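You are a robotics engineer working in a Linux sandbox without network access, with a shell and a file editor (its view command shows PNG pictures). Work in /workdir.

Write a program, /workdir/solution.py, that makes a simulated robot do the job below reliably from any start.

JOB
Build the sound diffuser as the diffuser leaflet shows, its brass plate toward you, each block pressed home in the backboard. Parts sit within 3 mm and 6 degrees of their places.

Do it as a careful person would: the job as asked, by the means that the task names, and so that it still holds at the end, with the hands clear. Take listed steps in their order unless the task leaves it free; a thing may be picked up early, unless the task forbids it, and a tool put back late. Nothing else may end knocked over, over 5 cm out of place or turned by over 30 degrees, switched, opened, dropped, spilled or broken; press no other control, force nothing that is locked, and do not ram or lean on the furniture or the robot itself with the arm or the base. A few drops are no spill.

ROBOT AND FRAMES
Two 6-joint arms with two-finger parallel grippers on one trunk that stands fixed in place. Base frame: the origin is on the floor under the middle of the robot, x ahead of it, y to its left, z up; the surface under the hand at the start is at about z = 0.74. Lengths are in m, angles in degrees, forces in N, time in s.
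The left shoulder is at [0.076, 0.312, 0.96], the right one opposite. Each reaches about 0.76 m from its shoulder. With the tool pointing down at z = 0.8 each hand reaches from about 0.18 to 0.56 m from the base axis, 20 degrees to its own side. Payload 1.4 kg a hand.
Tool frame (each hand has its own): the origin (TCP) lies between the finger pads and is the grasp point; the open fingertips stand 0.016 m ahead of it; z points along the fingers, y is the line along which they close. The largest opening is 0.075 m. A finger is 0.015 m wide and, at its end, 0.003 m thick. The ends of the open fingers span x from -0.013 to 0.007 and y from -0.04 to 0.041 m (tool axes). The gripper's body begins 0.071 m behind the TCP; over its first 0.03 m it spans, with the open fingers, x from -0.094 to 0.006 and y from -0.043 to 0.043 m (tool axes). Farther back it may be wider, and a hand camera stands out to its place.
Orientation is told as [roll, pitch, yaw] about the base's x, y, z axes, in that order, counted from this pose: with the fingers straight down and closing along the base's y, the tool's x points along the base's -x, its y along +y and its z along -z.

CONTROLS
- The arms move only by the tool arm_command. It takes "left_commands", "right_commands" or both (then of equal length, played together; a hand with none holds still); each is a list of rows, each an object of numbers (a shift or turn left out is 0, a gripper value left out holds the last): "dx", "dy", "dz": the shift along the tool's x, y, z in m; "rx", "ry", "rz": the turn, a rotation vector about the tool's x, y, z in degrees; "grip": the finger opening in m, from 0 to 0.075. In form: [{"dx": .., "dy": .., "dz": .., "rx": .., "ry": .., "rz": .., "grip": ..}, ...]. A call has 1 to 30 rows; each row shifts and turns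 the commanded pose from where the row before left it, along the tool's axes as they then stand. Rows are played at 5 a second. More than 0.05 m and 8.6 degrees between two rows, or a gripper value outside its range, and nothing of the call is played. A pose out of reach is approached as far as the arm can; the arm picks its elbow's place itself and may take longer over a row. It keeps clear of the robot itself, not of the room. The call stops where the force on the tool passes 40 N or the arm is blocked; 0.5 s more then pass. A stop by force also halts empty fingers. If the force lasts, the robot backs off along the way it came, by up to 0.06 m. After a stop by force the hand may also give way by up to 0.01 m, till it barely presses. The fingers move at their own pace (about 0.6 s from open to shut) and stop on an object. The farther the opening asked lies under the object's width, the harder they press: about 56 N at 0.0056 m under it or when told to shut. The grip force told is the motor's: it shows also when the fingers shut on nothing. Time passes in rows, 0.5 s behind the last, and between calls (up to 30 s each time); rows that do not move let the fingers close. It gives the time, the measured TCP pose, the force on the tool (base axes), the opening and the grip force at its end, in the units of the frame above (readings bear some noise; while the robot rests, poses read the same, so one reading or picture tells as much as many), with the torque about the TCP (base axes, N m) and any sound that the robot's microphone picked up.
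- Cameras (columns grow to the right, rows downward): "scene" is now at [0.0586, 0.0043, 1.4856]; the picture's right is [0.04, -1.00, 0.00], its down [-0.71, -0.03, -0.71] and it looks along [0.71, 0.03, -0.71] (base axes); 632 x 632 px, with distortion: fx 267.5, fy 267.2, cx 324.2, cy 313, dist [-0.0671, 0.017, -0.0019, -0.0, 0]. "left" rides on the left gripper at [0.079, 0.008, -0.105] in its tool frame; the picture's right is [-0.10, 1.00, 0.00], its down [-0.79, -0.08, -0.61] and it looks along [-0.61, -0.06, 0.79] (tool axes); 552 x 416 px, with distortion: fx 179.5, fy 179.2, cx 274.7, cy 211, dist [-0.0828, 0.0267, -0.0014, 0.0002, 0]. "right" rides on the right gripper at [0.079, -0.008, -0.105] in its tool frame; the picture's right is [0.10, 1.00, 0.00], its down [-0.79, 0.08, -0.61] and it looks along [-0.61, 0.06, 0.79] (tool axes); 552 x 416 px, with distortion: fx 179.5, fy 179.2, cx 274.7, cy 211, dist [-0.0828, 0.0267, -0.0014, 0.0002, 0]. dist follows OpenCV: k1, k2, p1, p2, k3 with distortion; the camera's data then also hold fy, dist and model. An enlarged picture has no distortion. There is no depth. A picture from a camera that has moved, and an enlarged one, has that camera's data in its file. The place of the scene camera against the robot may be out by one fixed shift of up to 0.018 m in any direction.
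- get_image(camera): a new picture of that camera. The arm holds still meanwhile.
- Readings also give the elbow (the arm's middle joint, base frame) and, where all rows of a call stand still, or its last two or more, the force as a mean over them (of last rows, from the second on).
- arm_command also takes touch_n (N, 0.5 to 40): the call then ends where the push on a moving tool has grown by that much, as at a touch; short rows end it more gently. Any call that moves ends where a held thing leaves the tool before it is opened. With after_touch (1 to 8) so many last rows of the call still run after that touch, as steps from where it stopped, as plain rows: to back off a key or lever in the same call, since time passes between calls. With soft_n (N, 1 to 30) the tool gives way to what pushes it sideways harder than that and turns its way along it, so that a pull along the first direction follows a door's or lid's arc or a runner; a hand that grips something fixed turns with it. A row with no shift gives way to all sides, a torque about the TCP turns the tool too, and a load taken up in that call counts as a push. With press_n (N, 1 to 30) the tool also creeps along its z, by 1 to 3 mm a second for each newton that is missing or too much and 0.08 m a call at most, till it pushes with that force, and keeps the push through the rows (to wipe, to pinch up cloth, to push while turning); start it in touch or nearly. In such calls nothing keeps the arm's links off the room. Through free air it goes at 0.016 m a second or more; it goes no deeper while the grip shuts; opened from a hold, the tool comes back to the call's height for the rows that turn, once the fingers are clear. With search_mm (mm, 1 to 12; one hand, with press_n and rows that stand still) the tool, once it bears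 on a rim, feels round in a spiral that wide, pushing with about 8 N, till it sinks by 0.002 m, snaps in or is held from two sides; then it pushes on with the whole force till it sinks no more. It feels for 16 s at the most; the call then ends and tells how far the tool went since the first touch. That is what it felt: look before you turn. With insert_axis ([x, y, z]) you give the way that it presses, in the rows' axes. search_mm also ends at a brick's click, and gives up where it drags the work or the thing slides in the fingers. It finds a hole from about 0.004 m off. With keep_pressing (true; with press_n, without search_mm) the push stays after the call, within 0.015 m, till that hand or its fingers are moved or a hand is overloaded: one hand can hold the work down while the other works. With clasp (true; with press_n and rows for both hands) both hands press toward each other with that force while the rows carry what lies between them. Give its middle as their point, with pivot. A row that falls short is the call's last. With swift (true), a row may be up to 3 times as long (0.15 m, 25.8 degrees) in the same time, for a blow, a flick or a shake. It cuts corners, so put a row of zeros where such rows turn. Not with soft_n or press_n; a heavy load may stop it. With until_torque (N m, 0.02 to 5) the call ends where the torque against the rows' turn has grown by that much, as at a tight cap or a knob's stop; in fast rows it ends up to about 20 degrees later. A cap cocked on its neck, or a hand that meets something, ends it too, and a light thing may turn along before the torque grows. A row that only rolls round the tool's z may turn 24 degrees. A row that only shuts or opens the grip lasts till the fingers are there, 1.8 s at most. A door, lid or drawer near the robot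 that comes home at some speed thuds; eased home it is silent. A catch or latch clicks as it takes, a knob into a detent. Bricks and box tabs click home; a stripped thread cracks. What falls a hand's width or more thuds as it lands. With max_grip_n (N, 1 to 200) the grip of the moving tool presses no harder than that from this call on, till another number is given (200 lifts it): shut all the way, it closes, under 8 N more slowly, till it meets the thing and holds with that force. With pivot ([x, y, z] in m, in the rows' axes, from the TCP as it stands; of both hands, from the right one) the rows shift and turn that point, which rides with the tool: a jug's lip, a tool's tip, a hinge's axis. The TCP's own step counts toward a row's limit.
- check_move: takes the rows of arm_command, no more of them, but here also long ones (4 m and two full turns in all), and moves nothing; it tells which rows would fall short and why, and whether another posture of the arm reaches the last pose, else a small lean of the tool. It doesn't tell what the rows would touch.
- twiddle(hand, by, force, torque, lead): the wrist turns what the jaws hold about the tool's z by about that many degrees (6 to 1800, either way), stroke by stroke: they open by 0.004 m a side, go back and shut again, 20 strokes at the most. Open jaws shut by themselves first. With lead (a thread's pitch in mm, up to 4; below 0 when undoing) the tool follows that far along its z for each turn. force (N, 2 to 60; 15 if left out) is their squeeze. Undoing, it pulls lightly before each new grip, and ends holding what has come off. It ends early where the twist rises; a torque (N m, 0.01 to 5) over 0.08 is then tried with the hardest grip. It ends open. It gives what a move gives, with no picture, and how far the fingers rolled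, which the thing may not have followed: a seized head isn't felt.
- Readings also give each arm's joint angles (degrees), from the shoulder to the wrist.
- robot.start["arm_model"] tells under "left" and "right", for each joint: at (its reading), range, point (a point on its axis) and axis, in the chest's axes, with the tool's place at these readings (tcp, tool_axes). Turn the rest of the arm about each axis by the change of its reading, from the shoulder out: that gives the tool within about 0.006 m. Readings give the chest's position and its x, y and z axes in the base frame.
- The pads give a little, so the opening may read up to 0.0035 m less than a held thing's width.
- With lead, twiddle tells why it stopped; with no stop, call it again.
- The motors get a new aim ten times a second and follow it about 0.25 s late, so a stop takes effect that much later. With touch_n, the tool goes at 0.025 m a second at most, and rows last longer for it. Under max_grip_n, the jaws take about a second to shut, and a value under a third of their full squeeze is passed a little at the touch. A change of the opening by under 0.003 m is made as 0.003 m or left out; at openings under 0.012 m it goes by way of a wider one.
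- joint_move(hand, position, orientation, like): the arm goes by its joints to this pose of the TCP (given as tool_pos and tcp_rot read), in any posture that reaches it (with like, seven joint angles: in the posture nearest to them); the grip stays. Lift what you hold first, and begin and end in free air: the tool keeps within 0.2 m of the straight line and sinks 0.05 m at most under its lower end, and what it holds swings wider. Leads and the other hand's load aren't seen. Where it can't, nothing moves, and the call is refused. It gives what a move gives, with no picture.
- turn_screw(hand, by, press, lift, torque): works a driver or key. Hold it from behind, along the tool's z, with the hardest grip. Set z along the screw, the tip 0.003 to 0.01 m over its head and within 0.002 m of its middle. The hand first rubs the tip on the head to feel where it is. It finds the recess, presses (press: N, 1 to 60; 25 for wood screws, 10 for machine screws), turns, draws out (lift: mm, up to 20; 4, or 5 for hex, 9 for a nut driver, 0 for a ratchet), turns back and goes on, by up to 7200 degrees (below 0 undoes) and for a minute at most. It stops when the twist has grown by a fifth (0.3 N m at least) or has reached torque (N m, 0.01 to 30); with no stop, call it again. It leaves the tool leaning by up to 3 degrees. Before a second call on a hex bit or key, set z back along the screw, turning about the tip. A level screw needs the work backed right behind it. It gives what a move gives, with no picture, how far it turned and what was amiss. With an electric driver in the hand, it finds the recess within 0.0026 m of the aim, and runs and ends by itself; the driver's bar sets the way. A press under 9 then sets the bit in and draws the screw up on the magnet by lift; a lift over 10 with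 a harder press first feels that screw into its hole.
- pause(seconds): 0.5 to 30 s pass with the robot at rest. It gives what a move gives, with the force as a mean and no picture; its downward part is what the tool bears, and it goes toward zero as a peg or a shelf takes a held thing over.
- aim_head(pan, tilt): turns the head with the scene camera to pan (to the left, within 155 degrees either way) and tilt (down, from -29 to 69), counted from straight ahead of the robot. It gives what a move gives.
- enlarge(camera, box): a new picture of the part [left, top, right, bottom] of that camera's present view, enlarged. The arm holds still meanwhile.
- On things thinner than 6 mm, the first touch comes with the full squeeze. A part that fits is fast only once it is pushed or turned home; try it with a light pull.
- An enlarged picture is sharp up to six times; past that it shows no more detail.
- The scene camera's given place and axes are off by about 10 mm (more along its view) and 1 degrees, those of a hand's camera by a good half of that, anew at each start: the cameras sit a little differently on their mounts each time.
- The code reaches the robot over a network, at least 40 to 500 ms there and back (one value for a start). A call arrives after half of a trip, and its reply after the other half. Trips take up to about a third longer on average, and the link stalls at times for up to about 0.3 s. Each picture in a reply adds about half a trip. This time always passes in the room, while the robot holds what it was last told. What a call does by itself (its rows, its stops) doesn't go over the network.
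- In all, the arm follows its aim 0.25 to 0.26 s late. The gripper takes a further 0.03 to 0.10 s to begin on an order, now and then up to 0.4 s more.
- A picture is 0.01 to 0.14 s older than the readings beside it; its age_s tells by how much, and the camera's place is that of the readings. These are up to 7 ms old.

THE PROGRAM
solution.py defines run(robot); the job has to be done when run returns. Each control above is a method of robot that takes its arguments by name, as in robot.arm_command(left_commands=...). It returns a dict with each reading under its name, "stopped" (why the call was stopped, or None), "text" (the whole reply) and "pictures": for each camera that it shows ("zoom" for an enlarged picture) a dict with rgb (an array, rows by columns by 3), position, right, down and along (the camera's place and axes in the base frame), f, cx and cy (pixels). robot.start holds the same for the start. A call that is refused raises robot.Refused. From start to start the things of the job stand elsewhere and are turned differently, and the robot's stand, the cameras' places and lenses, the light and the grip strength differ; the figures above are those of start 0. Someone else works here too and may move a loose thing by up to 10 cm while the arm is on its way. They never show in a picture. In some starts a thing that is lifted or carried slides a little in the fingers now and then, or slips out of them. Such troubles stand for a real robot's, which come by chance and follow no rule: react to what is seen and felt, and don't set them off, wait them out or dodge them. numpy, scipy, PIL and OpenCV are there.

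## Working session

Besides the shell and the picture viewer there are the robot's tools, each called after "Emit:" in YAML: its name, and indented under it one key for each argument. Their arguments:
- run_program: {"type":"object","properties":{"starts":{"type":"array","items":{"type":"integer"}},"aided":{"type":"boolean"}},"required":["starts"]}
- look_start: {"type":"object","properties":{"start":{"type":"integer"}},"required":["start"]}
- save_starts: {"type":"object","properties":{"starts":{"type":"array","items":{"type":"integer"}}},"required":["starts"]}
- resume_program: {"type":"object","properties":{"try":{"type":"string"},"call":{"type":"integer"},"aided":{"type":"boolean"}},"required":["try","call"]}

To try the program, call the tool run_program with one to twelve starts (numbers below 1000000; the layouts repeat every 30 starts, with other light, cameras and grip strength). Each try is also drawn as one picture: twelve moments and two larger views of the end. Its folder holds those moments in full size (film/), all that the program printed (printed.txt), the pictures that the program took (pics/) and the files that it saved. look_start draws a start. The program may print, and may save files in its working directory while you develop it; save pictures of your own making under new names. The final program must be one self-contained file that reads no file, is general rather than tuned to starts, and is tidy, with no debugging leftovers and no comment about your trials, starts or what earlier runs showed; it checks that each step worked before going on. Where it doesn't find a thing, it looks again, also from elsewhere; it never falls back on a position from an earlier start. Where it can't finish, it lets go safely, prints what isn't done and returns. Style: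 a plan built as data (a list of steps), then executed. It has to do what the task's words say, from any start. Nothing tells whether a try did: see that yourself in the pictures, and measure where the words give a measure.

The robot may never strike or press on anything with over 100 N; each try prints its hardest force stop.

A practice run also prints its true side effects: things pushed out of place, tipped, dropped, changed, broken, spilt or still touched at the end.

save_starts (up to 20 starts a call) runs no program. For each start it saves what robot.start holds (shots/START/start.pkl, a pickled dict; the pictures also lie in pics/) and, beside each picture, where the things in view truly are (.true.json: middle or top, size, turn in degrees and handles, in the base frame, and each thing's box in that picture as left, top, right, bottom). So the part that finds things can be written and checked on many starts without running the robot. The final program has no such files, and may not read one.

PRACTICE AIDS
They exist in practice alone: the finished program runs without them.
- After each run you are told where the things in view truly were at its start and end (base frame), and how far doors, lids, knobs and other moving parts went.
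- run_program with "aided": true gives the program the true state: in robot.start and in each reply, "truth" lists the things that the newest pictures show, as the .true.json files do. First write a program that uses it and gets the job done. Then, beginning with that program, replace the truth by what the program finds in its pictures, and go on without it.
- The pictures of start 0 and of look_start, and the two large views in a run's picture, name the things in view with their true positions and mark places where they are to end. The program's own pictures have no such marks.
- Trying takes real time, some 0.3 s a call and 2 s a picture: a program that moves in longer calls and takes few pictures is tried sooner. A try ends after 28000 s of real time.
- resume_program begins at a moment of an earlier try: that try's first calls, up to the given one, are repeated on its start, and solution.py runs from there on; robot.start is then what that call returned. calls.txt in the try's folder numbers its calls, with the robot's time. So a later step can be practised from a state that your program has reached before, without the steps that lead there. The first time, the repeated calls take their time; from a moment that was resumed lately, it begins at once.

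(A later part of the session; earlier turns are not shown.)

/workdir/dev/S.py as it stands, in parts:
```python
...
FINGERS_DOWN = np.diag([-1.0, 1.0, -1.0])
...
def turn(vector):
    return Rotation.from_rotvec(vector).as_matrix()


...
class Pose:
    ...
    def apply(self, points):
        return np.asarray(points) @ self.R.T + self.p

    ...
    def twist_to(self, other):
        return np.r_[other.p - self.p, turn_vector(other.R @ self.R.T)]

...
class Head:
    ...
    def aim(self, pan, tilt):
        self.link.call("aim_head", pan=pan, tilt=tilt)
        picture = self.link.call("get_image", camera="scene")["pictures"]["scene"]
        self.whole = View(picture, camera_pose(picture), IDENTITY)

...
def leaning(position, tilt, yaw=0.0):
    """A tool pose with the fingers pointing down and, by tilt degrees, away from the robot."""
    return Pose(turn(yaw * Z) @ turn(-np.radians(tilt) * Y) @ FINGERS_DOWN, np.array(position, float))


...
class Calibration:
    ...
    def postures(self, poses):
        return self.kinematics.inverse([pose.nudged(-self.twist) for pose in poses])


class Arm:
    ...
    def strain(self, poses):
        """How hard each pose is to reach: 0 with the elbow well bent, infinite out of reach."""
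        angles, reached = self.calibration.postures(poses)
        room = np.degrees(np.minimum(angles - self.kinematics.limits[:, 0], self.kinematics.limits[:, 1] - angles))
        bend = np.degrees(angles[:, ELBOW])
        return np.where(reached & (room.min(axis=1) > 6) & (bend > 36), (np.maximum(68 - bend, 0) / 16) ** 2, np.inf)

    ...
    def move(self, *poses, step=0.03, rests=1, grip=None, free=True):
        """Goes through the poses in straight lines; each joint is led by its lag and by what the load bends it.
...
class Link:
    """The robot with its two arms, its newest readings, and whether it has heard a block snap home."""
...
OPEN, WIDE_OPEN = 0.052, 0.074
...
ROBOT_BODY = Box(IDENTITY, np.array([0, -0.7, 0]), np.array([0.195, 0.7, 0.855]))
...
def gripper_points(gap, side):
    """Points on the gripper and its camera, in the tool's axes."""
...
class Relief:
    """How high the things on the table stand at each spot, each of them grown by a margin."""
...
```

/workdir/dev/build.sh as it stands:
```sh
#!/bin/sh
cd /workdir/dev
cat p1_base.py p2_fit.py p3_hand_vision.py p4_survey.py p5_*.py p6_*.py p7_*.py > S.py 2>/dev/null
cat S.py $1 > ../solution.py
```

```bash
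cd /workdir/dev; cat > e16.py <<'E'


def run(robot):
    import pickle
    link = Link(robot); rng = np.random.default_rng(1); out = []
    for arm in link.arms:
        arm.move(leaning([0.30, 0.40 * arm.side, 1.0], 25))
    body = Relief([ROBOT_BODY], 0)
    while len(out) < 1500:
        arm = link.arms[int(rng.random() < 0.25)]
        p = [rng.uniform(0.14, 0.33), rng.uniform(-0.35, 0.52) * arm.side, rng.choice([0.765, 0.78, 0.82, 0.86, 0.9, 0.94])]
        head, sl = rng.uniform(0, 2 * np.pi), np.radians(rng.uniform(0, 56))
        R = turn(sl * np.array([np.cos(head), np.sin(head), 0])) @ turn(rng.uniform(-2, 2) * Z) @ FINGERS_DOWN
        tool = Pose(R, np.array(p))
        pts = tool.apply(gripper_points(OPEN, arm.side))
        if pts[:, 2].min() < 0.743 or not np.isfinite(arm.strain([tool])[0]): continue
        tw = arm.aim.twist_to(tool)
        loc = np.r_[tw[:3] @ arm.aim.R, np.degrees(tw[3:] @ arm.aim.R)]
        r = robot.check_move(**{arm.hand + '_commands': [dict(zip(("dx", "dy", "dz", "rx", "ry", "rz"), loc.tolist()))]})
        out.append((arm.hand, tool.R, tool.p, arm.calibration.postures([tool])[0][0], r['text']))
    pickle.dump(out, open('checks.pkl', 'wb'))
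E
./build.sh e16.py
```

```text
(no output)
```

Emit:
run_program:
  starts: [0]
  aided: true

```text
start 0: the program ran to its end; ended at 89 s after 1502 calls; force stops 0; side effects: none; picture: runs/034_start0/film.png
truly, at the start (base frame, m): short block middle [0.45, 0.22, 0.768], turned -93.0 degrees; tall block middle [0.61, -0.29, 0.793], turned -93.0 degrees; medium block middle [0.53, -0.215, 0.781], turned -91.0 degrees; tall block middle [0.51, 0.295, 0.793], turned -90.0 degrees; short block middle [0.45, -0.215, 0.768], turned -89.0 degrees; medium block middle [0.45, 0.145, 0.781], turned -83.0 degrees; extra tall block middle [0.53, 0.22, 0.806], turned -86.0 degrees; short block middle [0.53, 0.145, 0.768], turned -88.0 degrees; extra tall block middle [0.51, -0.365, 0.806], turned -83.0 degrees; tall block middle [0.45, -0.29, 0.793], turned -94.0 degrees; short block middle [0.61, 0.145, 0.768], turned -95.0 degrees; extra tall block middle [0.61, 0.22, 0.806], turned -88.0 degrees; medium block middle [0.61, -0.215, 0.781], turned -96.0 degrees; tall block middle [0.53, -0.29, 0.793], turned -97.0 degrees; reel deck zero button middle [0.258, 0.625, 0.894], slid to -0.0 (shut 0.0, open 0.002); reel deck stop button middle [0.216, 0.625, 0.894], slid to -0.0 (shut 0.0, open 0.002)
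truly, at the end (base frame, m): short block middle [0.45, 0.22, 0.768], turned -93.0 degrees; tall block middle [0.61, -0.29, 0.793], turned -93.0 degrees; medium block middle [0.53, -0.215, 0.781], turned -91.0 degrees; tall block middle [0.51, 0.295, 0.793], turned -90.0 degrees; short block middle [0.45, -0.215, 0.768], turned -89.0 degrees; medium block middle [0.45, 0.145, 0.781], turned -83.0 degrees; extra tall block middle [0.53, 0.22, 0.806], turned -86.0 degrees; short block middle [0.53, 0.145, 0.768], turned -88.0 degrees; extra tall block middle [0.51, -0.365, 0.806], turned -83.0 degrees; tall block middle [0.45, -0.29, 0.793], turned -94.0 degrees; short block middle [0.61, 0.145, 0.768], turned -95.0 degrees; extra tall block middle [0.61, 0.22, 0.806], turned -88.0 degrees; medium block middle [0.61, -0.215, 0.781], turned -96.0 degrees; tall block middle [0.53, -0.29, 0.793], turned -97.0 degrees; reel deck zero button middle [0.258, 0.625, 0.894], slid to -0.0 (shut 0.0, open 0.002); reel deck stop button middle [0.216, 0.625, 0.894], slid to -0.0 (shut 0.0, open 0.002)
truly, parts that move: reel deck zero button slides from 0 (shut) to 2 (open) mm: -0 at the start, -0 to -0 on the way, -0 at the end; reel deck stop button slides from 0 (shut) to 2 (open) mm: -0 at the start, -0 to -0 on the way, -0 at the end
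```

```bash
cd /workdir; cat dev/build.sh; wc -l dev/p*.py; ls runs | tail -20
```

```text
#!/bin/sh
cd /workdir/dev
cat p1_base.py p2_fit.py p3_hand_vision.py p4_survey.py p5_*.py p6_*.py p7_*.py > S.py 2>/dev/null
cat S.py $1 > ../solution.py
   243 dev/p1_base.py
   217 dev/p2_fit.py
   107 dev/p3_hand_vision.py
   267 dev/p4_survey.py
   258 dev/p5_arm.py
   160 dev/p6_plan.py
   231 dev/p7_a_scene.py
   235 dev/p7_b_planner.py
   328 dev/p7_c_job.py
  2046 total
032_start40
032_start41
032_start42
032_start43
032_start44
032_start45
032_start46
033_start47
033_start48
033_start49
033_start50
033_start51
033_start52
033_start53
033_start54
033_start55
033_start56
033_start57
033_start58
034_start0
```

```bash
cd /workdir/dev; cat p7_c_job.py
```

```text
# ---------------------------------------------------------------- the job

TRIES = 12
STIR = np.array([[-3, 0, -5], [0, 3, -5], [3, 0, -5], [0, -3, -5], [-3, 0, -5], [0, 0, -3.0]])
PRESS_FORCES = (20, 25, 30)


class Job:
    def __init__(self, robot):
        self.link = Link(robot)
        self.arms, self.scene = self.link.arms, Scene(self.link)
        self.planner = Planner(self.scene)
        self.pressed = Counter()

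    @property
    def board(self):
        return self.scene.board

    # ------------------------------------------------------------ moving and looking about

    def travel(self, arm, goal, grip=None):
        """Takes the tool over everything to a pose above the goal, by the highest of the routes that it reaches."""
        if abs(goal.yaw - arm.tool.yaw) > np.radians(150):
            self.park(arm)
        points = gripper_points(round(max(arm.gap, grip or 0), 3), arm.side)
        if arm.held:
            points = np.vstack([points, block_points(arm.held)])
        relief = Relief(self.scene.obstacles(), CLEAR)
        for lowest, step in ((OVER_ALL, 0.04), (0.0, 0.025))[bool(arm.held):]:
            poses = route(arm.tool, goal, points, relief, lowest)
            if arm.reaches(poses[1:]) and np.isfinite(arm.strain(poses[-1:])).all():
                break
        if not arm.reaches(poses[-1:]):
            raise Trouble(f"the {arm.hand} hand has no way to {goal.p.round(3)}")
        if poses[0].p[2] > arm.tool.p[2] + 0.004:
            arm.move(poses[0], step=0.025, rests=0)
        arm.forget_sighting()
        arm.move(*poses[1:], step=step, grip=grip)

    def park(self, arm):
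        goal = leaning([0.30, 0.40 * arm.side, 1.0], 25)
        if np.linalg.norm(arm.tool.p - goal.p) > 0.03:
            self.travel(arm, goal)

    def park_other(self, arm):
        self.park(self.arms[arm is self.arms[0]])

    def clear_view(self):
        for arm in sorted(self.arms, key=lambda arm: abs(arm.tool.p[1])):
            self.park(arm)

    def calibrate(self, arm):
        """Finds how the camera sits on the hand and what the hand's readings are off by."""
        front = self.scene.tray.pose.p[0] - TRAY[0] / 2
        for back, aside in ((0.15, 0.22), (0.18, 0.28), (0.2, 0.16)):
            self.travel(arm, leaning([front - back, aside * arm.side, OVER_ALL], 0), grip=0.075)
            arm.mount = arm.given_mount
            mount = mount_from_fingertips(arm.view(TIP_BOX), arm.gap)
            if mount:
                arm.mount = mount
                self.travel(arm, leaning([front - 0.05, self.board.pose.p[1] + 0.17 * arm.side, OVER_ALL + 0.03], 10))
                self.scene.look(arm, target=self.board, wide=True)
                return self.park(arm)
        raise Trouble(f"the {arm.hand} fingertips were not found in the hand's picture")

    def search_by_hand(self):
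        """Looks with the hands' cameras, behind the backboard and beside it, for blocks that the head does not see."""
        for arm in self.arms:
            for ahead, aside, tilt, yaw in ((-0.02, 0.27, 15, -55), (-0.1, 0.3, 5, 0)):
                if self.scene.lacking() and not arm.held:
                    position = self.board.pose.apply([ahead, aside * arm.side, 0.19])
                    self.travel(arm, leaning(position, tilt, np.radians(yaw) * arm.side))
                    self.scene.find_loose([self.scene.look(arm)])
            self.park(arm)

    # ------------------------------------------------------------ taking a block and letting it go

    def examine_new_blocks(self):
        """Takes a close look at each block that has fallen or been moved."""
        for block in [block for block in self.scene.loose if not block.examined]:
            arm, tool = self.planner.viewpoint(block)
            self.park_other(arm)
            self.travel(arm, tool, grip=WIDE_OPEN)
            self.scene.examine(arm, block)

    def pick(self, take):
        arm, block, grip = take.arm, take.block, take.grip
        block.pose = take.pose
        self.planner.failures.append(take.tool)
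        clear = block.corners()[:, 2].max() - take.tool.p[2] + 0.026
        self.park_other(arm)
        self.travel(arm, take.tool.shifted((clear + 0.022) * Z), grip=take.opening)
        for height, step in ((clear, 0.02), (0.001, 0.01)):
            self.scene.look(arm, target=block)
            arm.move((block.pose @ grip).shifted(height * Z), step=step)
        goal, miss = block.pose @ grip, np.zeros(3)
        for _ in range(3):
            before, miss = miss, arm.tool.p - goal.p
            if abs(miss[2] - 0.0005) < 0.003 and np.abs(miss).max() < 0.004:
                break
            overshot = miss @ before < 0
            arm.move(goal.shifted(0.5 * overshot * miss), step=0.006)
        if np.linalg.norm(arm.tool.p - goal.p) < 0.008:
            arm.set_grip(0.0)
        if not arm.grips_block:
            block.doubted = True
            raise Trouble(f"the fingers did not get hold of the {block.name}")
        self.planner.failures.pop()
        self.scene.loose.remove(block)
        arm.held, self.link.snapped = Block(block.kind, squared_up(arm.tool.inverse() @ block.pose)), False

    def release(self, arm, opening=OPEN):
        arm.held = None
        arm.set_grip(opening)

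    def put_down(self, arm, near):
        """Puts the held block on a free spot of the table, which is chosen anew if it turns in the fingers."""
        self.park_other(arm)
        for _ in range(3):
            place, before = self.planner.place_for(arm, near), arm.held.pose
            self.travel(arm, (place.release @ before.inverse()).shifted(0.025 * Z))
            self.scene.check_load(arm, arm.view())
            if np.all(np.abs(before.twist_to(arm.held.pose)) < np.repeat([0.004, np.radians(3)], 3)):
                break
        tool = place.release @ arm.held.pose.inverse()
        arm.move(tool.shifted(0.01 * Z), step=0.01)
        arm.move(tool.shifted(-0.003 * Z), step=0.004, free=False)
        block = Block(arm.held.kind, place.rest)
        block.put_down = True
        self.scene.loose.append(block)
        self.release(arm, OPEN + 0.008)

    def fetch(self, kind, cell):
        """Gives the arm that holds a block for the cell. First it sets right what has fallen or is in the way."""
        for arm in self.arms:
            if arm.held and self.planner.grip_serves(arm, cell):
                return arm
            if arm.held:
                self.put_down(arm, self.board.seat(cell).p[1] if arm.held.kind == kind else 0.45 * arm.side)
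        for _ in range(TRIES):
            self.examine_new_blocks()
            take = self.planner.next_take(kind, cell)
            if not take:
                break
            self.pick(take)
            if take.near is None:
                return take.arm
            self.put_down(take.arm, take.near)
        raise Trouble(f"no hand can bring any {kind} block to its socket")

    # ------------------------------------------------------------ seating a block

    def gates(self, cell):
        """The heights over the seat at which the block must be well aligned, each with the best offset there.

        These are the tops of the neighbours, and last the socket's rim. A push of the leaning tool drives the block
        outward, so the tenon is brought down on the near side of its socket.
        """
        tops = {(row - cell[0], column - cell[1], 0): HEIGHTS[kind] for (row, column), kind in self.board.seated.items()
                if max(abs(row - cell[0]), abs(column - cell[1])) == 1}
        gates = []
        for top in sorted(set(tops.values()), reverse=True):
            steps = np.array([step for step in tops if tops[step] == top])
            beside = steps[np.abs(steps).sum(axis=1) == 1]
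            away = np.where(beside.any(axis=0), beside.sum(axis=0), 0.5 * np.sign(steps.sum(axis=0)))
            gates.append((top, 0.0012 * away - 0.0005 * X))
        return gates + [(TENON, -0.0013 * X)]

    def off_seat(self, arm, cell):
        return self.board.seat(cell).inverse().apply(arm.load().pose.p)

    def lower(self, arm, cell):
        """Brings the held block down between its neighbours until its tenon is in the socket.

        Where it is off its line or held up, it is lifted a little and brought down anew, wider of what held it.
        """
        def tool_for(offset):
            return self.board.seat(cell) @ Pose(np.eye(3), offset) @ arm.held.pose.inverse()

        def passed(top):
            return top - (0.0045 if top == TENON else 0.003)

        if np.all(np.abs(self.off_seat(arm, cell)) < 0.005):
            return
        gates, expected = self.gates(cell), np.inf
        self.park_other(arm)
        self.travel(arm, tool_for((gates[0][0] + 0.02) * Z))
        for _ in range(12 + 4 * len(gates)):
            if self.link.snapped:
                return
            self.scene.look(arm, target=self.board)
            here = self.off_seat(arm, cell)
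            ahead = [(top, aside) for top, aside in gates if here[2] > passed(top)]
            if not ahead:
                return
            if not self.planner.grip_serves(arm, cell):
                raise Trouble(f"the {arm.held.name} has slid too far in the fingers")
            top, aside = ahead[0]
            over, miss, held_up = here[2] - top, np.abs(here - aside)[:2].max(), here[2] > expected
            if held_up and top != TENON:
                aside[:] = np.clip(1.5 * aside, -0.003, 0.003)
            if held_up or over < 0.010 and miss > (0.003 if over > 0.0015 else 0.002):
                level = here[2] if over > 0.010 else top
                arm.move(arm.tool.shifted((level + 0.016 - here[2]) * Z), step=0.01)
                arm.move(tool_for(aside + (level + 0.005) * Z), step=0.008)
                expected = np.inf
            elif over > 0.010:
                level, step = (top + 0.022, 0.015) if over > 0.035 else (top + 0.005, 0.01)
                arm.move(tool_for(aside + level * Z), step=step)
                expected = level + 0.007
            else:
                arm.move(tool_for(aside + (top - 0.008) * Z), step=0.004, free=False)
                if top == TENON and self.off_seat(arm, cell)[2] > top - 0.005:
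                    arm.push(arm.load().pose.p, *STIR)
                expected = passed(top)
        raise Trouble(f"the {arm.held.name} did not go into its socket")

    def press(self, arm):
        """Pushes the block down, a little harder each time, until it is heard to snap home."""
        way = 0.12 * unit((arm.tool.p - arm.kinematics.points[0]) * [1, 1, 0]) - Z
        for force in PRESS_FORCES:
            arm.push(arm.load().pose.p, *np.outer([force, force, force, 4], way), step=0.022, rests=0)
            if self.link.snapped:
                break
        arm.relax()

    def seat(self, kind, cell):
        """Seats a block. One that gives no snap is let go, found anew and pressed again; then it must be home."""
        if cell in self.board.seated:
            return
        arm = self.fetch(kind, cell)
        try:
            self.lower(arm, cell)
            self.press(arm)
            self.pressed[cell] += 1
        finally:
            home = self.link.snapped or self.pressed[cell] > 2
            if home and np.abs(self.off_seat(arm, cell)[:2]).max() < PITCH / 2:
                self.board.seated[cell] = kind
                self.release(arm)
        if arm.held:
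            self.scene.loose.append(arm.load())
            self.scene.loose[-1].doubted = True
            self.release(arm)
            raise Trouble(f"the {kind} block did not snap home")

    # ------------------------------------------------------------ working through a plan

    def let_go_of_strays(self):
        """Opens each hand that has no proper hold of a block."""
        for arm in self.arms:
            if not arm.grips_block:
                arm.held = None
            if not arm.held and (arm.gap < OPEN - 0.003 or arm.reading("finger_force") > 5):
                self.release(arm, np.clip(arm.gap + 0.012, OPEN, 0.075))

    def regroup(self):
        """After a trouble: draws back and looks at everything again."""
        self.let_go_of_strays()
        self.clear_view()
        if self.board:
            self.scene.survey()
            self.search_by_hand()
            self.scene.add_faint_finds()

    def give_up(self):
        """Puts down what the hands hold and moves them clear, as far as that can be done."""
        for _ in range(3):
            try:
                self.let_go_of_strays()
                for arm in self.arms:
                    if arm.held:
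                        self.put_down(arm, arm.tool.p[1])
                return self.clear_view()
            except Trouble as trouble:
                print(f"Let go: {trouble}")

    def work_through(self, steps):
        """Does the steps in their order, each until it works; gives those that are left undone."""
        for index, step in enumerate(steps):
            for attempt in range(TRIES):
                try:
                    if attempt:
                        self.regroup()
                    step.action(*step.arguments)
                    break
                except Trouble as trouble:
                    print(f"{step.name}: {trouble}")
            else:
                return steps[index:]
        return []


@dataclass
class Step:
    name: str
    action: object
    arguments: tuple = ()


def preparation(job):
    return [Step("Move the hands out of view", job.clear_view),
            Step("Read the leaflet", job.scene.read_leaflet),
            Step("Find the backboard and the blocks", job.scene.survey),
            *(Step(f"Calibrate the {arm.hand} hand", job.calibrate, (arm,)) for arm in job.arms),
            Step("Look for hidden blocks", job.search_by_hand)]


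def assembly(job):
    """The leaflet's steps: kind by kind from the shortest up, and within a kind from the back row forward."""
    design = job.scene.design
    return [*(Step(f"Seat the {kind} block of row {cell[0] + 1}, column {cell[1] + 1}", job.seat, (kind, cell))
              for kind in HEIGHTS for cell in sorted(design) if design[cell] == kind),
            Step("Move the hands clear", job.clear_view),
            Step("Check the diffuser", job.scene.check_diffuser)]


def run(robot):
    job = Job(robot)
    undone = job.work_through(preparation(job))
    undone = undone + assembly(job) if undone else job.work_through(assembly(job))
    if undone:
        job.give_up()
        print("Not done:", "; ".join(step.name for step in undone))
    else:
        print("The diffuser is built.")
```

```bash
cd /workdir/dev; cat p5_arm.py p6_plan.py
```

```text
# ---------------------------------------------------------------- the arms

JOINTS = [0, 1, 3, 4, 5, 6]
ELBOW = 2
STIFFNESS = np.array([80, 80, 80, 10, 10, 10.0])
# How far friction makes each joint trail its aim, on the way up and on the way down.
LAG = np.radians([[0.31, 1.27, 0.82, 0.98, 0.65, 0.61], [0.31, 1.43, 1.21, 0.93, 0.55, 0.56]])
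# At the shoulder and the elbow it grows with their load, by this share for each m of lever beyond the usual one.
LAG_GROWTH, USUAL_LEVERS = np.array([[0, 1.5, 2.0, 0, 0, 0], [0, 0.5, 0.33, 0, 0, 0]])
HAND_BOX = [110, 45, 440, 294]
TIP_BOX = [185, 135, 365, 271]
REST = {"dz": 0.0}
MOST_ROWS = 30


def leaning(position, tilt, yaw=0.0):
    """A tool pose with the fingers pointing down and, by tilt degrees, away from the robot."""
    return Pose(turn(yaw * Z) @ turn(-np.radians(tilt) * Y) @ FINGERS_DOWN, np.array(position, float))


class Kinematics:
    """An arm's joints. Each method works on many postures or poses at once."""

    def __init__(self, model, chest):
        self.rest = np.radians(model["at"])[JOINTS]
        self.limits = np.radians(model["range"])[JOINTS]
        self.points = np.array(model["point"])[JOINTS] + chest
        self.axes = np.array(model["axis"])[JOINTS]
        self.axes /= np.linalg.norm(self.axes, axis=1, keepdims=True)
        self.crosses = np.cross(np.eye(3), self.axes[:, None])
        self.tool = Pose(Rotation.from_matrix(np.array(model["tool_axes"]).T).as_matrix(), model["tcp"] + chest)

    def forward(self, angles):
        """The tool's axes, its position and its Jacobian."""
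        change = (angles - self.rest)[..., None, None]
        turns = np.eye(3) + np.sin(change) * self.crosses + (1 - np.cos(change)) * (self.crosses @ self.crosses)
        R, p = np.tile(np.eye(3), (len(angles), 1, 1)), np.zeros((len(angles), 3))
        axes, points = np.zeros((2, len(angles), len(JOINTS), 3))
        for joint, (axis, point) in enumerate(zip(self.axes, self.points)):
            axes[:, joint], points[:, joint] = R @ axis, R @ point + p
            R = R @ turns[:, joint]
            p = points[:, joint] - R @ point
        p = R @ self.tool.p + p
        return R @ self.tool.R, p, np.concatenate([np.cross(axes, p[:, None] - points), axes], 2).transpose(0, 2, 1)

    def pose(self, angles):
        R, p, _ = self.forward(angles[None])
        return Pose(R[0], p[0])

    def inverse(self, poses, seed=np.radians([15.0, 45, 70, 40, 90, 15])):
        """Joint angles for the poses, and whether they reach them."""
        wanted_R, wanted_p = np.array([pose.R for pose in poses]), np.array([pose.p for pose in poses])
        angles, scale = np.tile(seed, (len(poses), 1)), np.array([1, 1, 1, 0.2, 0.2, 0.2])
        for _ in range(25):
            R, p, jacobian = self.forward(angles)
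            miss = np.c_[wanted_p - p, turn_vector(wanted_R @ R.transpose(0, 2, 1))] * scale
            reached = np.linalg.norm(miss, axis=1) < 5e-6
            if reached.all():
                break
            slope = (jacobian * scale[:, None]).transpose(0, 2, 1)
            step = np.linalg.solve(slope @ slope.transpose(0, 2, 1) + 2e-6 * np.eye(6), slope @ miss[..., None])[..., 0]
            angles = np.clip(angles + step / np.maximum(np.abs(step).max(axis=1, keepdims=True) / 0.3, 1),
                             *self.limits.T)
        return angles, reached


class Calibration:
    """What an arm's readings are off by: an offset of each joint, and a twist against the head camera's places."""

    SPREADS = np.r_[np.radians([0.8, 0.8, 0.8, 3, 2.5, 2.5]), 0.012, 0.01, 0.003, np.radians([0.1, 0.1, 0.4])]
    NOISE = np.r_[0.002, 0.002, 0.002, np.radians([0.4, 0.4, 0.4])]

    def __init__(self, kinematics):
        self.kinematics, self.twist, self.doubt = copy.copy(kinematics), np.zeros(6), np.diag(self.SPREADS ** 2)

    def learn(self, angles, tool):
        """Takes in that the tool was seen at this pose with the joints read at these angles, unless that is absurd."""
        slope = np.c_[self.kinematics.forward(angles[None])[2][0], np.eye(6)]
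        miss = self.kinematics.pose(angles).nudged(self.twist).twist_to(tool)
        weights = np.linalg.inv(slope @ self.doubt @ slope.T + np.diag(self.NOISE ** 2))
        if miss @ weights @ miss < 80:
            gain = self.doubt @ slope.T @ weights
            self.doubt = self.doubt - gain @ slope @ self.doubt + np.diag((0.01 * self.SPREADS) ** 2)
            self.kinematics.rest = self.kinematics.rest - gain[:6] @ miss
            self.twist = self.twist + gain[6:] @ miss

    def postures(self, poses):
        return self.kinematics.inverse([pose.nudged(-self.twist) for pose in poses])


class Arm:
    """Moves one tool to true poses: it allows for the joints' friction and for what the readings are off by."""

    def __init__(self, link, hand):
        self.link, self.hand, self.side = link, hand, 1 if hand == "left" else -1
        start = link.robot.start
        self.kinematics = Kinematics(start["arm_model"][hand], np.array(start["chest position"]))
        self.calibration = Calibration(self.kinematics)
        self.angles, self.error = self.angles_at(self.read), np.zeros(6)
        self.aim, self.aim_checks = self.read, np.full(len(JOINTS), 4.0)
        self.given_mount = self.read.inverse() @ camera_pose(start["pictures"][hand])
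        self.mount = self.given_mount
        self.held = None
        self.free = True

    def reading(self, name):
        return np.array(self.link.readings[f"{self.hand}_{name}"], float)

    @property
    def read(self):
        angles = Rotation.from_euler("xyz", self.reading("tcp_rot"), degrees=True)
        return Pose(angles.as_matrix() @ FINGERS_DOWN, self.reading("tool_pos"))

    def angles_at(self, read):
        return self.kinematics.inverse([read], np.radians(self.reading("joint angles"))[JOINTS])[0][0]

    @property
    def tool(self):
        return self.calibration.kinematics.pose(self.angles).nudged(self.error)

    @property
    def gap(self):
        return float(self.reading("finger_gap"))

    @property
    def grips_block(self):
        return abs(self.gap - SIDE) < 0.005 and self.reading("finger_force") > 10

    def load(self, tool=None):
        """The held block where it is, or would be with the tool at that pose."""
        return Block(self.held.kind, (tool or self.tool) @ self.held.pose)

    def note_sighting(self, tool):
        if self.free:
            self.calibration.learn(self.angles, tool)
        self.error = self.calibration.kinematics.pose(self.angles).twist_to(tool)

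    def forget_sighting(self):
        self.error = self.calibration.twist

    def strain(self, poses):
        """How hard each pose is to reach: 0 with the elbow well bent, infinite out of reach."""
        angles, reached = self.calibration.postures(poses)
        room = np.degrees(np.minimum(angles - self.kinematics.limits[:, 0], self.kinematics.limits[:, 1] - angles))
        bend = np.degrees(angles[:, ELBOW])
        return np.where(reached & (room.min(axis=1) > 6) & (bend > 36), (np.maximum(68 - bend, 0) / 16) ** 2, np.inf)

    def reaches(self, poses):
        return self.calibration.postures(poses)[1].all()

    def rows_to(self, angles, step):
        """The rows that take the aim to the pose that belongs to these joint angles."""
        twist = self.aim.twist_to(self.kinematics.pose(angles))
        count = int(max(np.linalg.norm(twist[:3]) / step, np.linalg.norm(twist[3:]) / np.radians(7.0))) + 1
        rows = []
        for _ in range(count):
            local = np.r_[twist[:3] @ self.aim.R, np.degrees(twist[3:] @ self.aim.R)] / count
            rows.append(dict(zip(("dx", "dy", "dz", "rx", "ry", "rz"), local.tolist())))
            self.aim = self.aim.nudged(twist / count)
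        return rows

    def move(self, *poses, step=0.03, rests=1, grip=None, free=True):
        """Goes through the poses in straight lines; each joint is led by its lag and by what the load bends it.

        A move in free air also shows where the motors truly aim; any other may end in touch. One without a rest
        at its end need not quite reach its pose.
        """
        if free and not self.free:
            self.forget_sighting()
        self.free = free
        angles, limits = self.angles, self.kinematics.limits.T + np.radians([[1], [-1]])
        aimed = self.kinematics.inverse([self.aim], angles)[0][0]
        postures, reached = self.calibration.kinematics.inverse([pose.nudged(-self.error) for pose in poses], angles)
        if rests and not reached[-1]:
            raise Trouble(f"the {self.hand} arm does not reach {poses[-1].p.round(3)}")
        weight = WEIGHT_PER_HEIGHT * (self.held.height + TENON / 2) if self.held else 0
        rows = []
        for wanted, levers in zip(postures, self.kinematics.forward(postures)[2][:, 2]):
            bend = weight * levers / STIFFNESS
            lead = np.where(wanted > angles, LAG[0], -LAG[1]) * (1 + LAG_GROWTH * (np.abs(levers) - USUAL_LEVERS))
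            moving = np.abs(wanted - angles) > np.radians([0.03, 0.08, 0.08, 0.08, 0.08, 0.15])
            aimed = np.clip(bend + np.where(moving, wanted + lead, angles + 0.6 * (aimed - bend - angles)), *limits)
            rows += self.rows_to(aimed, step)
            angles = wanted
        if grip is not None:
            rows[0]["grip"] = grip
        self.link.play(self, rows + [REST] * rests)
        miss = self.kinematics.pose(wanted).twist_to(self.read)
        if free and (np.linalg.norm(miss[:3]) > 0.02 or np.linalg.norm(miss[3:]) > np.radians(7)):
            if not self.aim_checks.any():
                self.aim = self.kinematics.pose(aimed + self.angles - wanted)
            self.aim_checks = np.zeros(len(JOINTS))
            raise Trouble(f"the {self.hand} hand ended far from where it was sent")
        if free and rests:
            self.aim_checks = np.minimum(self.aim_checks + moving, 10)
            trusted = np.radians(0.4 + 2 / np.maximum(self.aim_checks, 1) ** 2)
            miss = np.clip(self.angles - wanted, -trusted, trusted)
            self.aim = self.kinematics.pose(aimed + moving * miss / (self.aim_checks + 0.2))

    def push(self, point, *forces, step=0.015, rests=1):
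        """Bears on what it touches at the point with each force in turn, by aiming the soft joints beyond it."""
        self.free = False
        jacobian = self.kinematics.forward(self.angles[None])[2][0]
        rows = []
        for force in forces:
            bend = jacobian.T @ np.r_[force, np.cross(point - self.tool.p, force)] / STIFFNESS
            lead = LAG.mean(axis=0) * np.tanh(bend / np.radians(0.3)) + (LAG[0] - LAG[1]) / 2
            rows += self.rows_to(self.angles + bend + lead, step)
        self.link.play(self, rows + [REST] * rests, may_stall=True)

    def relax(self):
        self.push(self.tool.p, np.zeros(3), step=0.03, rests=0)

    def set_grip(self, gap):
        self.link.play(self, [{"grip": gap}])

    def view(self, box=HAND_BOX):
        picture = self.link.picture(self.hand, box)
        self.angles = self.angles_at(camera_pose(picture) @ self.given_mount.inverse())
        return View(picture, self.tool, self.mount)


class Link:
    """The robot with its two arms, its newest readings, and whether it has heard a block snap home."""

    def __init__(self, robot):
        self.robot, self.readings, self.snapped = robot, robot.start, False
        self.arms = [Arm(self, "left"), Arm(self, "right")]

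    def call(self, control, **arguments):
        try:
            reply = getattr(self.robot, control)(**arguments)
        except self.robot.Refused as refusal:
            raise Trouble(f"the robot refused {control}: {refusal}") from refusal
        self.snapped |= "snap" in reply["text"]
        return reply

    def picture(self, camera, box):
        return self.call("enlarge", camera=camera, box=box)["pictures"]["zoom"]

    def play(self, arm, rows, may_stall=False):
        """Plays the rows. After a stop both arms aim at about where they are; after a pose out of reach, this one."""
        for first in range(0, len(rows), MOST_ROWS):
            self.readings = self.call("arm_command", **{arm.hand + "_commands": rows[first:first + MOST_ROWS]})
            arm.angles = arm.angles_at(arm.read)
            halt = self.readings["stopped"] or "out of reach" in self.readings["text"] and "sent out of reach"
            if halt:
                for each in self.arms if self.readings["stopped"] else [arm]:
                    each.aim = each.read
                arm.aim_checks = np.zeros(len(JOINTS))
            if arm.held and not arm.grips_block:
                raise Trouble(f"the {arm.held.name} has slipped out of the {arm.hand} hand")
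            if halt and may_stall:
                return
            if halt:
                raise Trouble(f"the {arm.hand} arm was {halt.split(';')[0]}")


# ---------------------------------------------------------------- room to move

OPEN, WIDE_OPEN = 0.052, 0.074
CLEAR = 0.014
TILTS = (20, 25, 30, 35, 40, 45, 50, 55)
MOST_SLANT = 56
ROBOT_BODY = Box(IDENTITY, np.array([0, -0.7, 0]), np.array([0.195, 0.7, 0.855]))


def skin(sections, step):
    """Points on the first face and the sides of a solid that is given as rectangular sections along z."""
    points = []
    for near, far in zip(sections, sections[1:]):
        for z, x0, y0, x1, y1 in np.linspace(near, far, int(abs(far[0] - near[0]) / step) + 2):
            xs, ys = (np.linspace(a, b, int((b - a) / step) + 2) for a, b in ((x0, x1), (y0, y1)))
            points += [(x, y, z) for x in xs for y in ys if z == sections[0, 0] or x in (x0, x1) or y in (y0, y1)]
    return np.array(points)


@functools.lru_cache
def gripper_points(gap, side):
    """Points on the gripper and its camera, in the tool's axes."""
    left, right, body = gripper_parts(gap)
    camera = np.array([[-0.097, 0.086, -0.014, 0.091, 0.014], [-0.1145, 0.068, -0.014, 0.104, 0.014],
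                       [-0.132, 0.081, -0.014, 0.087, 0.014]])
    stalk = np.array([[-0.112, 0.0, -0.008, 0.075, 0.008], [-0.13, 0.0, -0.008, 0.075, 0.008]])
    return np.vstack([skin(left, 0.006), skin(right, 0.006), skin(body, 0.02),
                      np.vstack([skin(camera, 0.007), skin(stalk, 0.012)]) + side * 0.008 * Y])


def block_points(block):
    parts = [np.array([[z, *box.low[:2], *box.high[:2]] for z in (box.low[2], box.high[2])]) for box in block.boxes()]
    return block.pose.apply(np.vstack([skin(sections, 0.01) for sections in parts]))


class Relief:
    """How high the things on the table stand at each spot, each of them grown by a margin."""

    ORIGIN, STEP, SHAPE = np.array([0.1, -0.7]), 0.001, (800, 1400)

    def __init__(self, boxes, margin):
        self.heights = np.full(self.SHAPE, TABLE_Z + margin, np.float32)
        grown = [Box(box.pose, box.low - margin, box.high + margin).corners() for box in boxes]
        for corners in sorted(grown, key=lambda corners: corners[:, 2].max()):
            outline = cv2.convexHull(self.spots(corners)[:, ::-1].astype(np.int32))
            cv2.fillConvexPoly(self.heights, outline, float(corners[:, 2].max()))

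    def spots(self, points):
        return np.round((points[..., :2] - self.ORIGIN) / self.STEP).astype(int)

    def under(self, points):
        spots = np.clip(self.spots(points), 0, np.array(self.SHAPE) - 1)
        return self.heights[spots[..., 0], spots[..., 1]]

    def lift(self, points):
        """How far the points have to be raised to be clear; negative where there is room to spare."""
        return float((self.under(points) - points[:, 2]).max())


def route(start, goal, points, relief, lowest=0.0):
    """Tool poses from the start up, over all that is in the way of the points, to a pose straight above the goal.

    Once clear of things, the route climbs on as it goes until it is at the lowest height that is asked for.
    """
    twist = start.twist_to(goal)
    count = int(max(np.linalg.norm(twist[:2]) / 0.008, np.linalg.norm(twist[3:]) / np.radians(3))) + 1
    poses = [start.nudged(twist * k / count) for k in range(count + 1)]
    heights = np.array([pose.p[2] + relief.lift(pose.apply(points)) for pose in poses])
    heights[[0, -1]] = np.maximum(heights[[0, -1]], [start.p[2], goal.p[2]])
    climb = heights[0] + np.linspace(0, np.linalg.norm(twist[:2]), count + 1)
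    heights = np.maximum(heights, np.minimum(climb, lowest))
    corners = [0]
    while corners[-1] < count:
        slopes = (heights[corners[-1] + 1:] - heights[corners[-1]]) / np.arange(1, count - corners[-1] + 1)
        corners.append(corners[-1] + 1 + np.nonzero(slopes > slopes.max() - 1e-5)[0][-1])
    heights = np.interp(np.arange(count + 1), corners, heights[corners])
    return [poses[k].shifted((heights[k] - poses[k].p[2]) * Z) for k in sorted({*corners, *range(0, count, 12)})]


def top_grips(kind):
    """Tool poses, in a block's axes, that hold it by its top; and what each costs, for upright and deep is best."""
    depths = (0.002, 0.010) if HEIGHTS[kind] > 0.03 else (0.002,)
    options = list(itertools.product(TILTS, depths))
    return ([leaning([-0.005, 0, HEIGHTS[kind] - depth], tilt) for tilt, depth in options],
            np.array([((tilt - 20) / 10) ** 2 - 100 * depth for tilt, depth in options]))


def side_grips(kind):
    """Tool poses, in a block's axes, that hold it from any direction at either end or the middle; and their costs."""
    height = HEIGHTS[kind]
    levels = {0.0125, height / 2, height - 0.0125}
    options = list(itertools.product(range(-175, 180, 10), levels, (0.007, 0.013, 0.022)))
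    return ([leaning([0, 0, along], tilt) @ Pose(np.eye(3), -back * Z) for tilt, along, back in options],
            np.array([(back / 0.008) ** 2 + 10 * (height - along) for _, along, back in options]))


def slant(tool):
    """By how many degrees the fingers do not point straight down."""
    return np.degrees(np.arccos(np.clip(-tool.R[2, 2], -1, 1)))


def awkwardness(tool):
    return (slant(tool) / 45) ** 4 + 0.7 * tool.yaw ** 2


def grounded(kind, pose):
    return pose.shifted(-Block(kind, pose).corners()[:, 2].min() * Z)


def ways_to_rest(kind, attitudes):
    """How a block rests on the origin in each attitude, how it may be let go to settle like that, and the cost."""
    most = 0.6 * np.arctan(TENON_SIDE / 2 / (TENON + 0.45 * HEIGHTS[kind]))
    for attitude, share in itertools.product(attitudes, (0, -0.5, 0.5, -1, 1)):
        rest = grounded(kind, Pose(attitude, -attitude[:, 2] * HEIGHTS[kind] / 2))
        yield rest, grounded(kind, Pose(turn(share * most * attitude[:, 1]), np.zeros(3)) @ rest), 3 * share ** 2


def squared_up(held):
    """The pose of a block in the tool's axes after the fingers have shut on it: they turn it and centre it."""
    R = turn(np.cross(held.R[:, 1], Y))
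    R = turn(np.cross(R @ held.R[:, 1], Y)) @ R
    return Pose(R @ held.R, R @ held.p * [1, 0, 1])


def quarter_turns(pose, count):
    return pose @ upright(0, 0, 0, count * np.pi / 2)


class Room:
    """Rates tool poses among a set of obstacles."""

    MARGINS = ((0.005, 0.0), (0.003, 1.0), (0.001, 2.5), (-0.001, 5.0), (-0.002, 7.0))

    def __init__(self, boxes):
        self.wide = Relief(boxes, CLEAR)
        self.tight = [Relief(boxes, margin) for margin, _ in self.MARGINS]

    def crowding(self, points):
        for relief, (_, cost) in zip(self.tight, self.MARGINS):
            if relief.lift(points) <= 0:
                return cost
        return np.inf

    def costs(self, arm, kind, pairs, opening=OPEN):
        """What it costs to bring the open tool straight down to a block and take that up, or the reverse.

        Each pair is the block's pose and the tool's pose in the block's axes.
        """
        gripper, body = gripper_points(opening, arm.side), block_points(Block(kind, IDENTITY))
        tools = [pose @ grip for pose, grip in pairs]
        costs = np.array([self.crowding(tool.apply(gripper)) for tool in tools])
        fine = np.nonzero(np.isfinite(costs))[0]
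        if len(fine):
            lifts = [max(self.wide.lift(np.vstack([tools[k].apply(gripper), pairs[k][0].apply(body)])), 0.03)
                     for k in fine]
            strain = arm.strain([tools[k] for k in fine] + [tools[k].shifted(z * Z) for k, z in zip(fine, lifts)])
            costs[fine] += strain[:len(fine)] + 0.5 * strain[len(fine):]
        return costs
```

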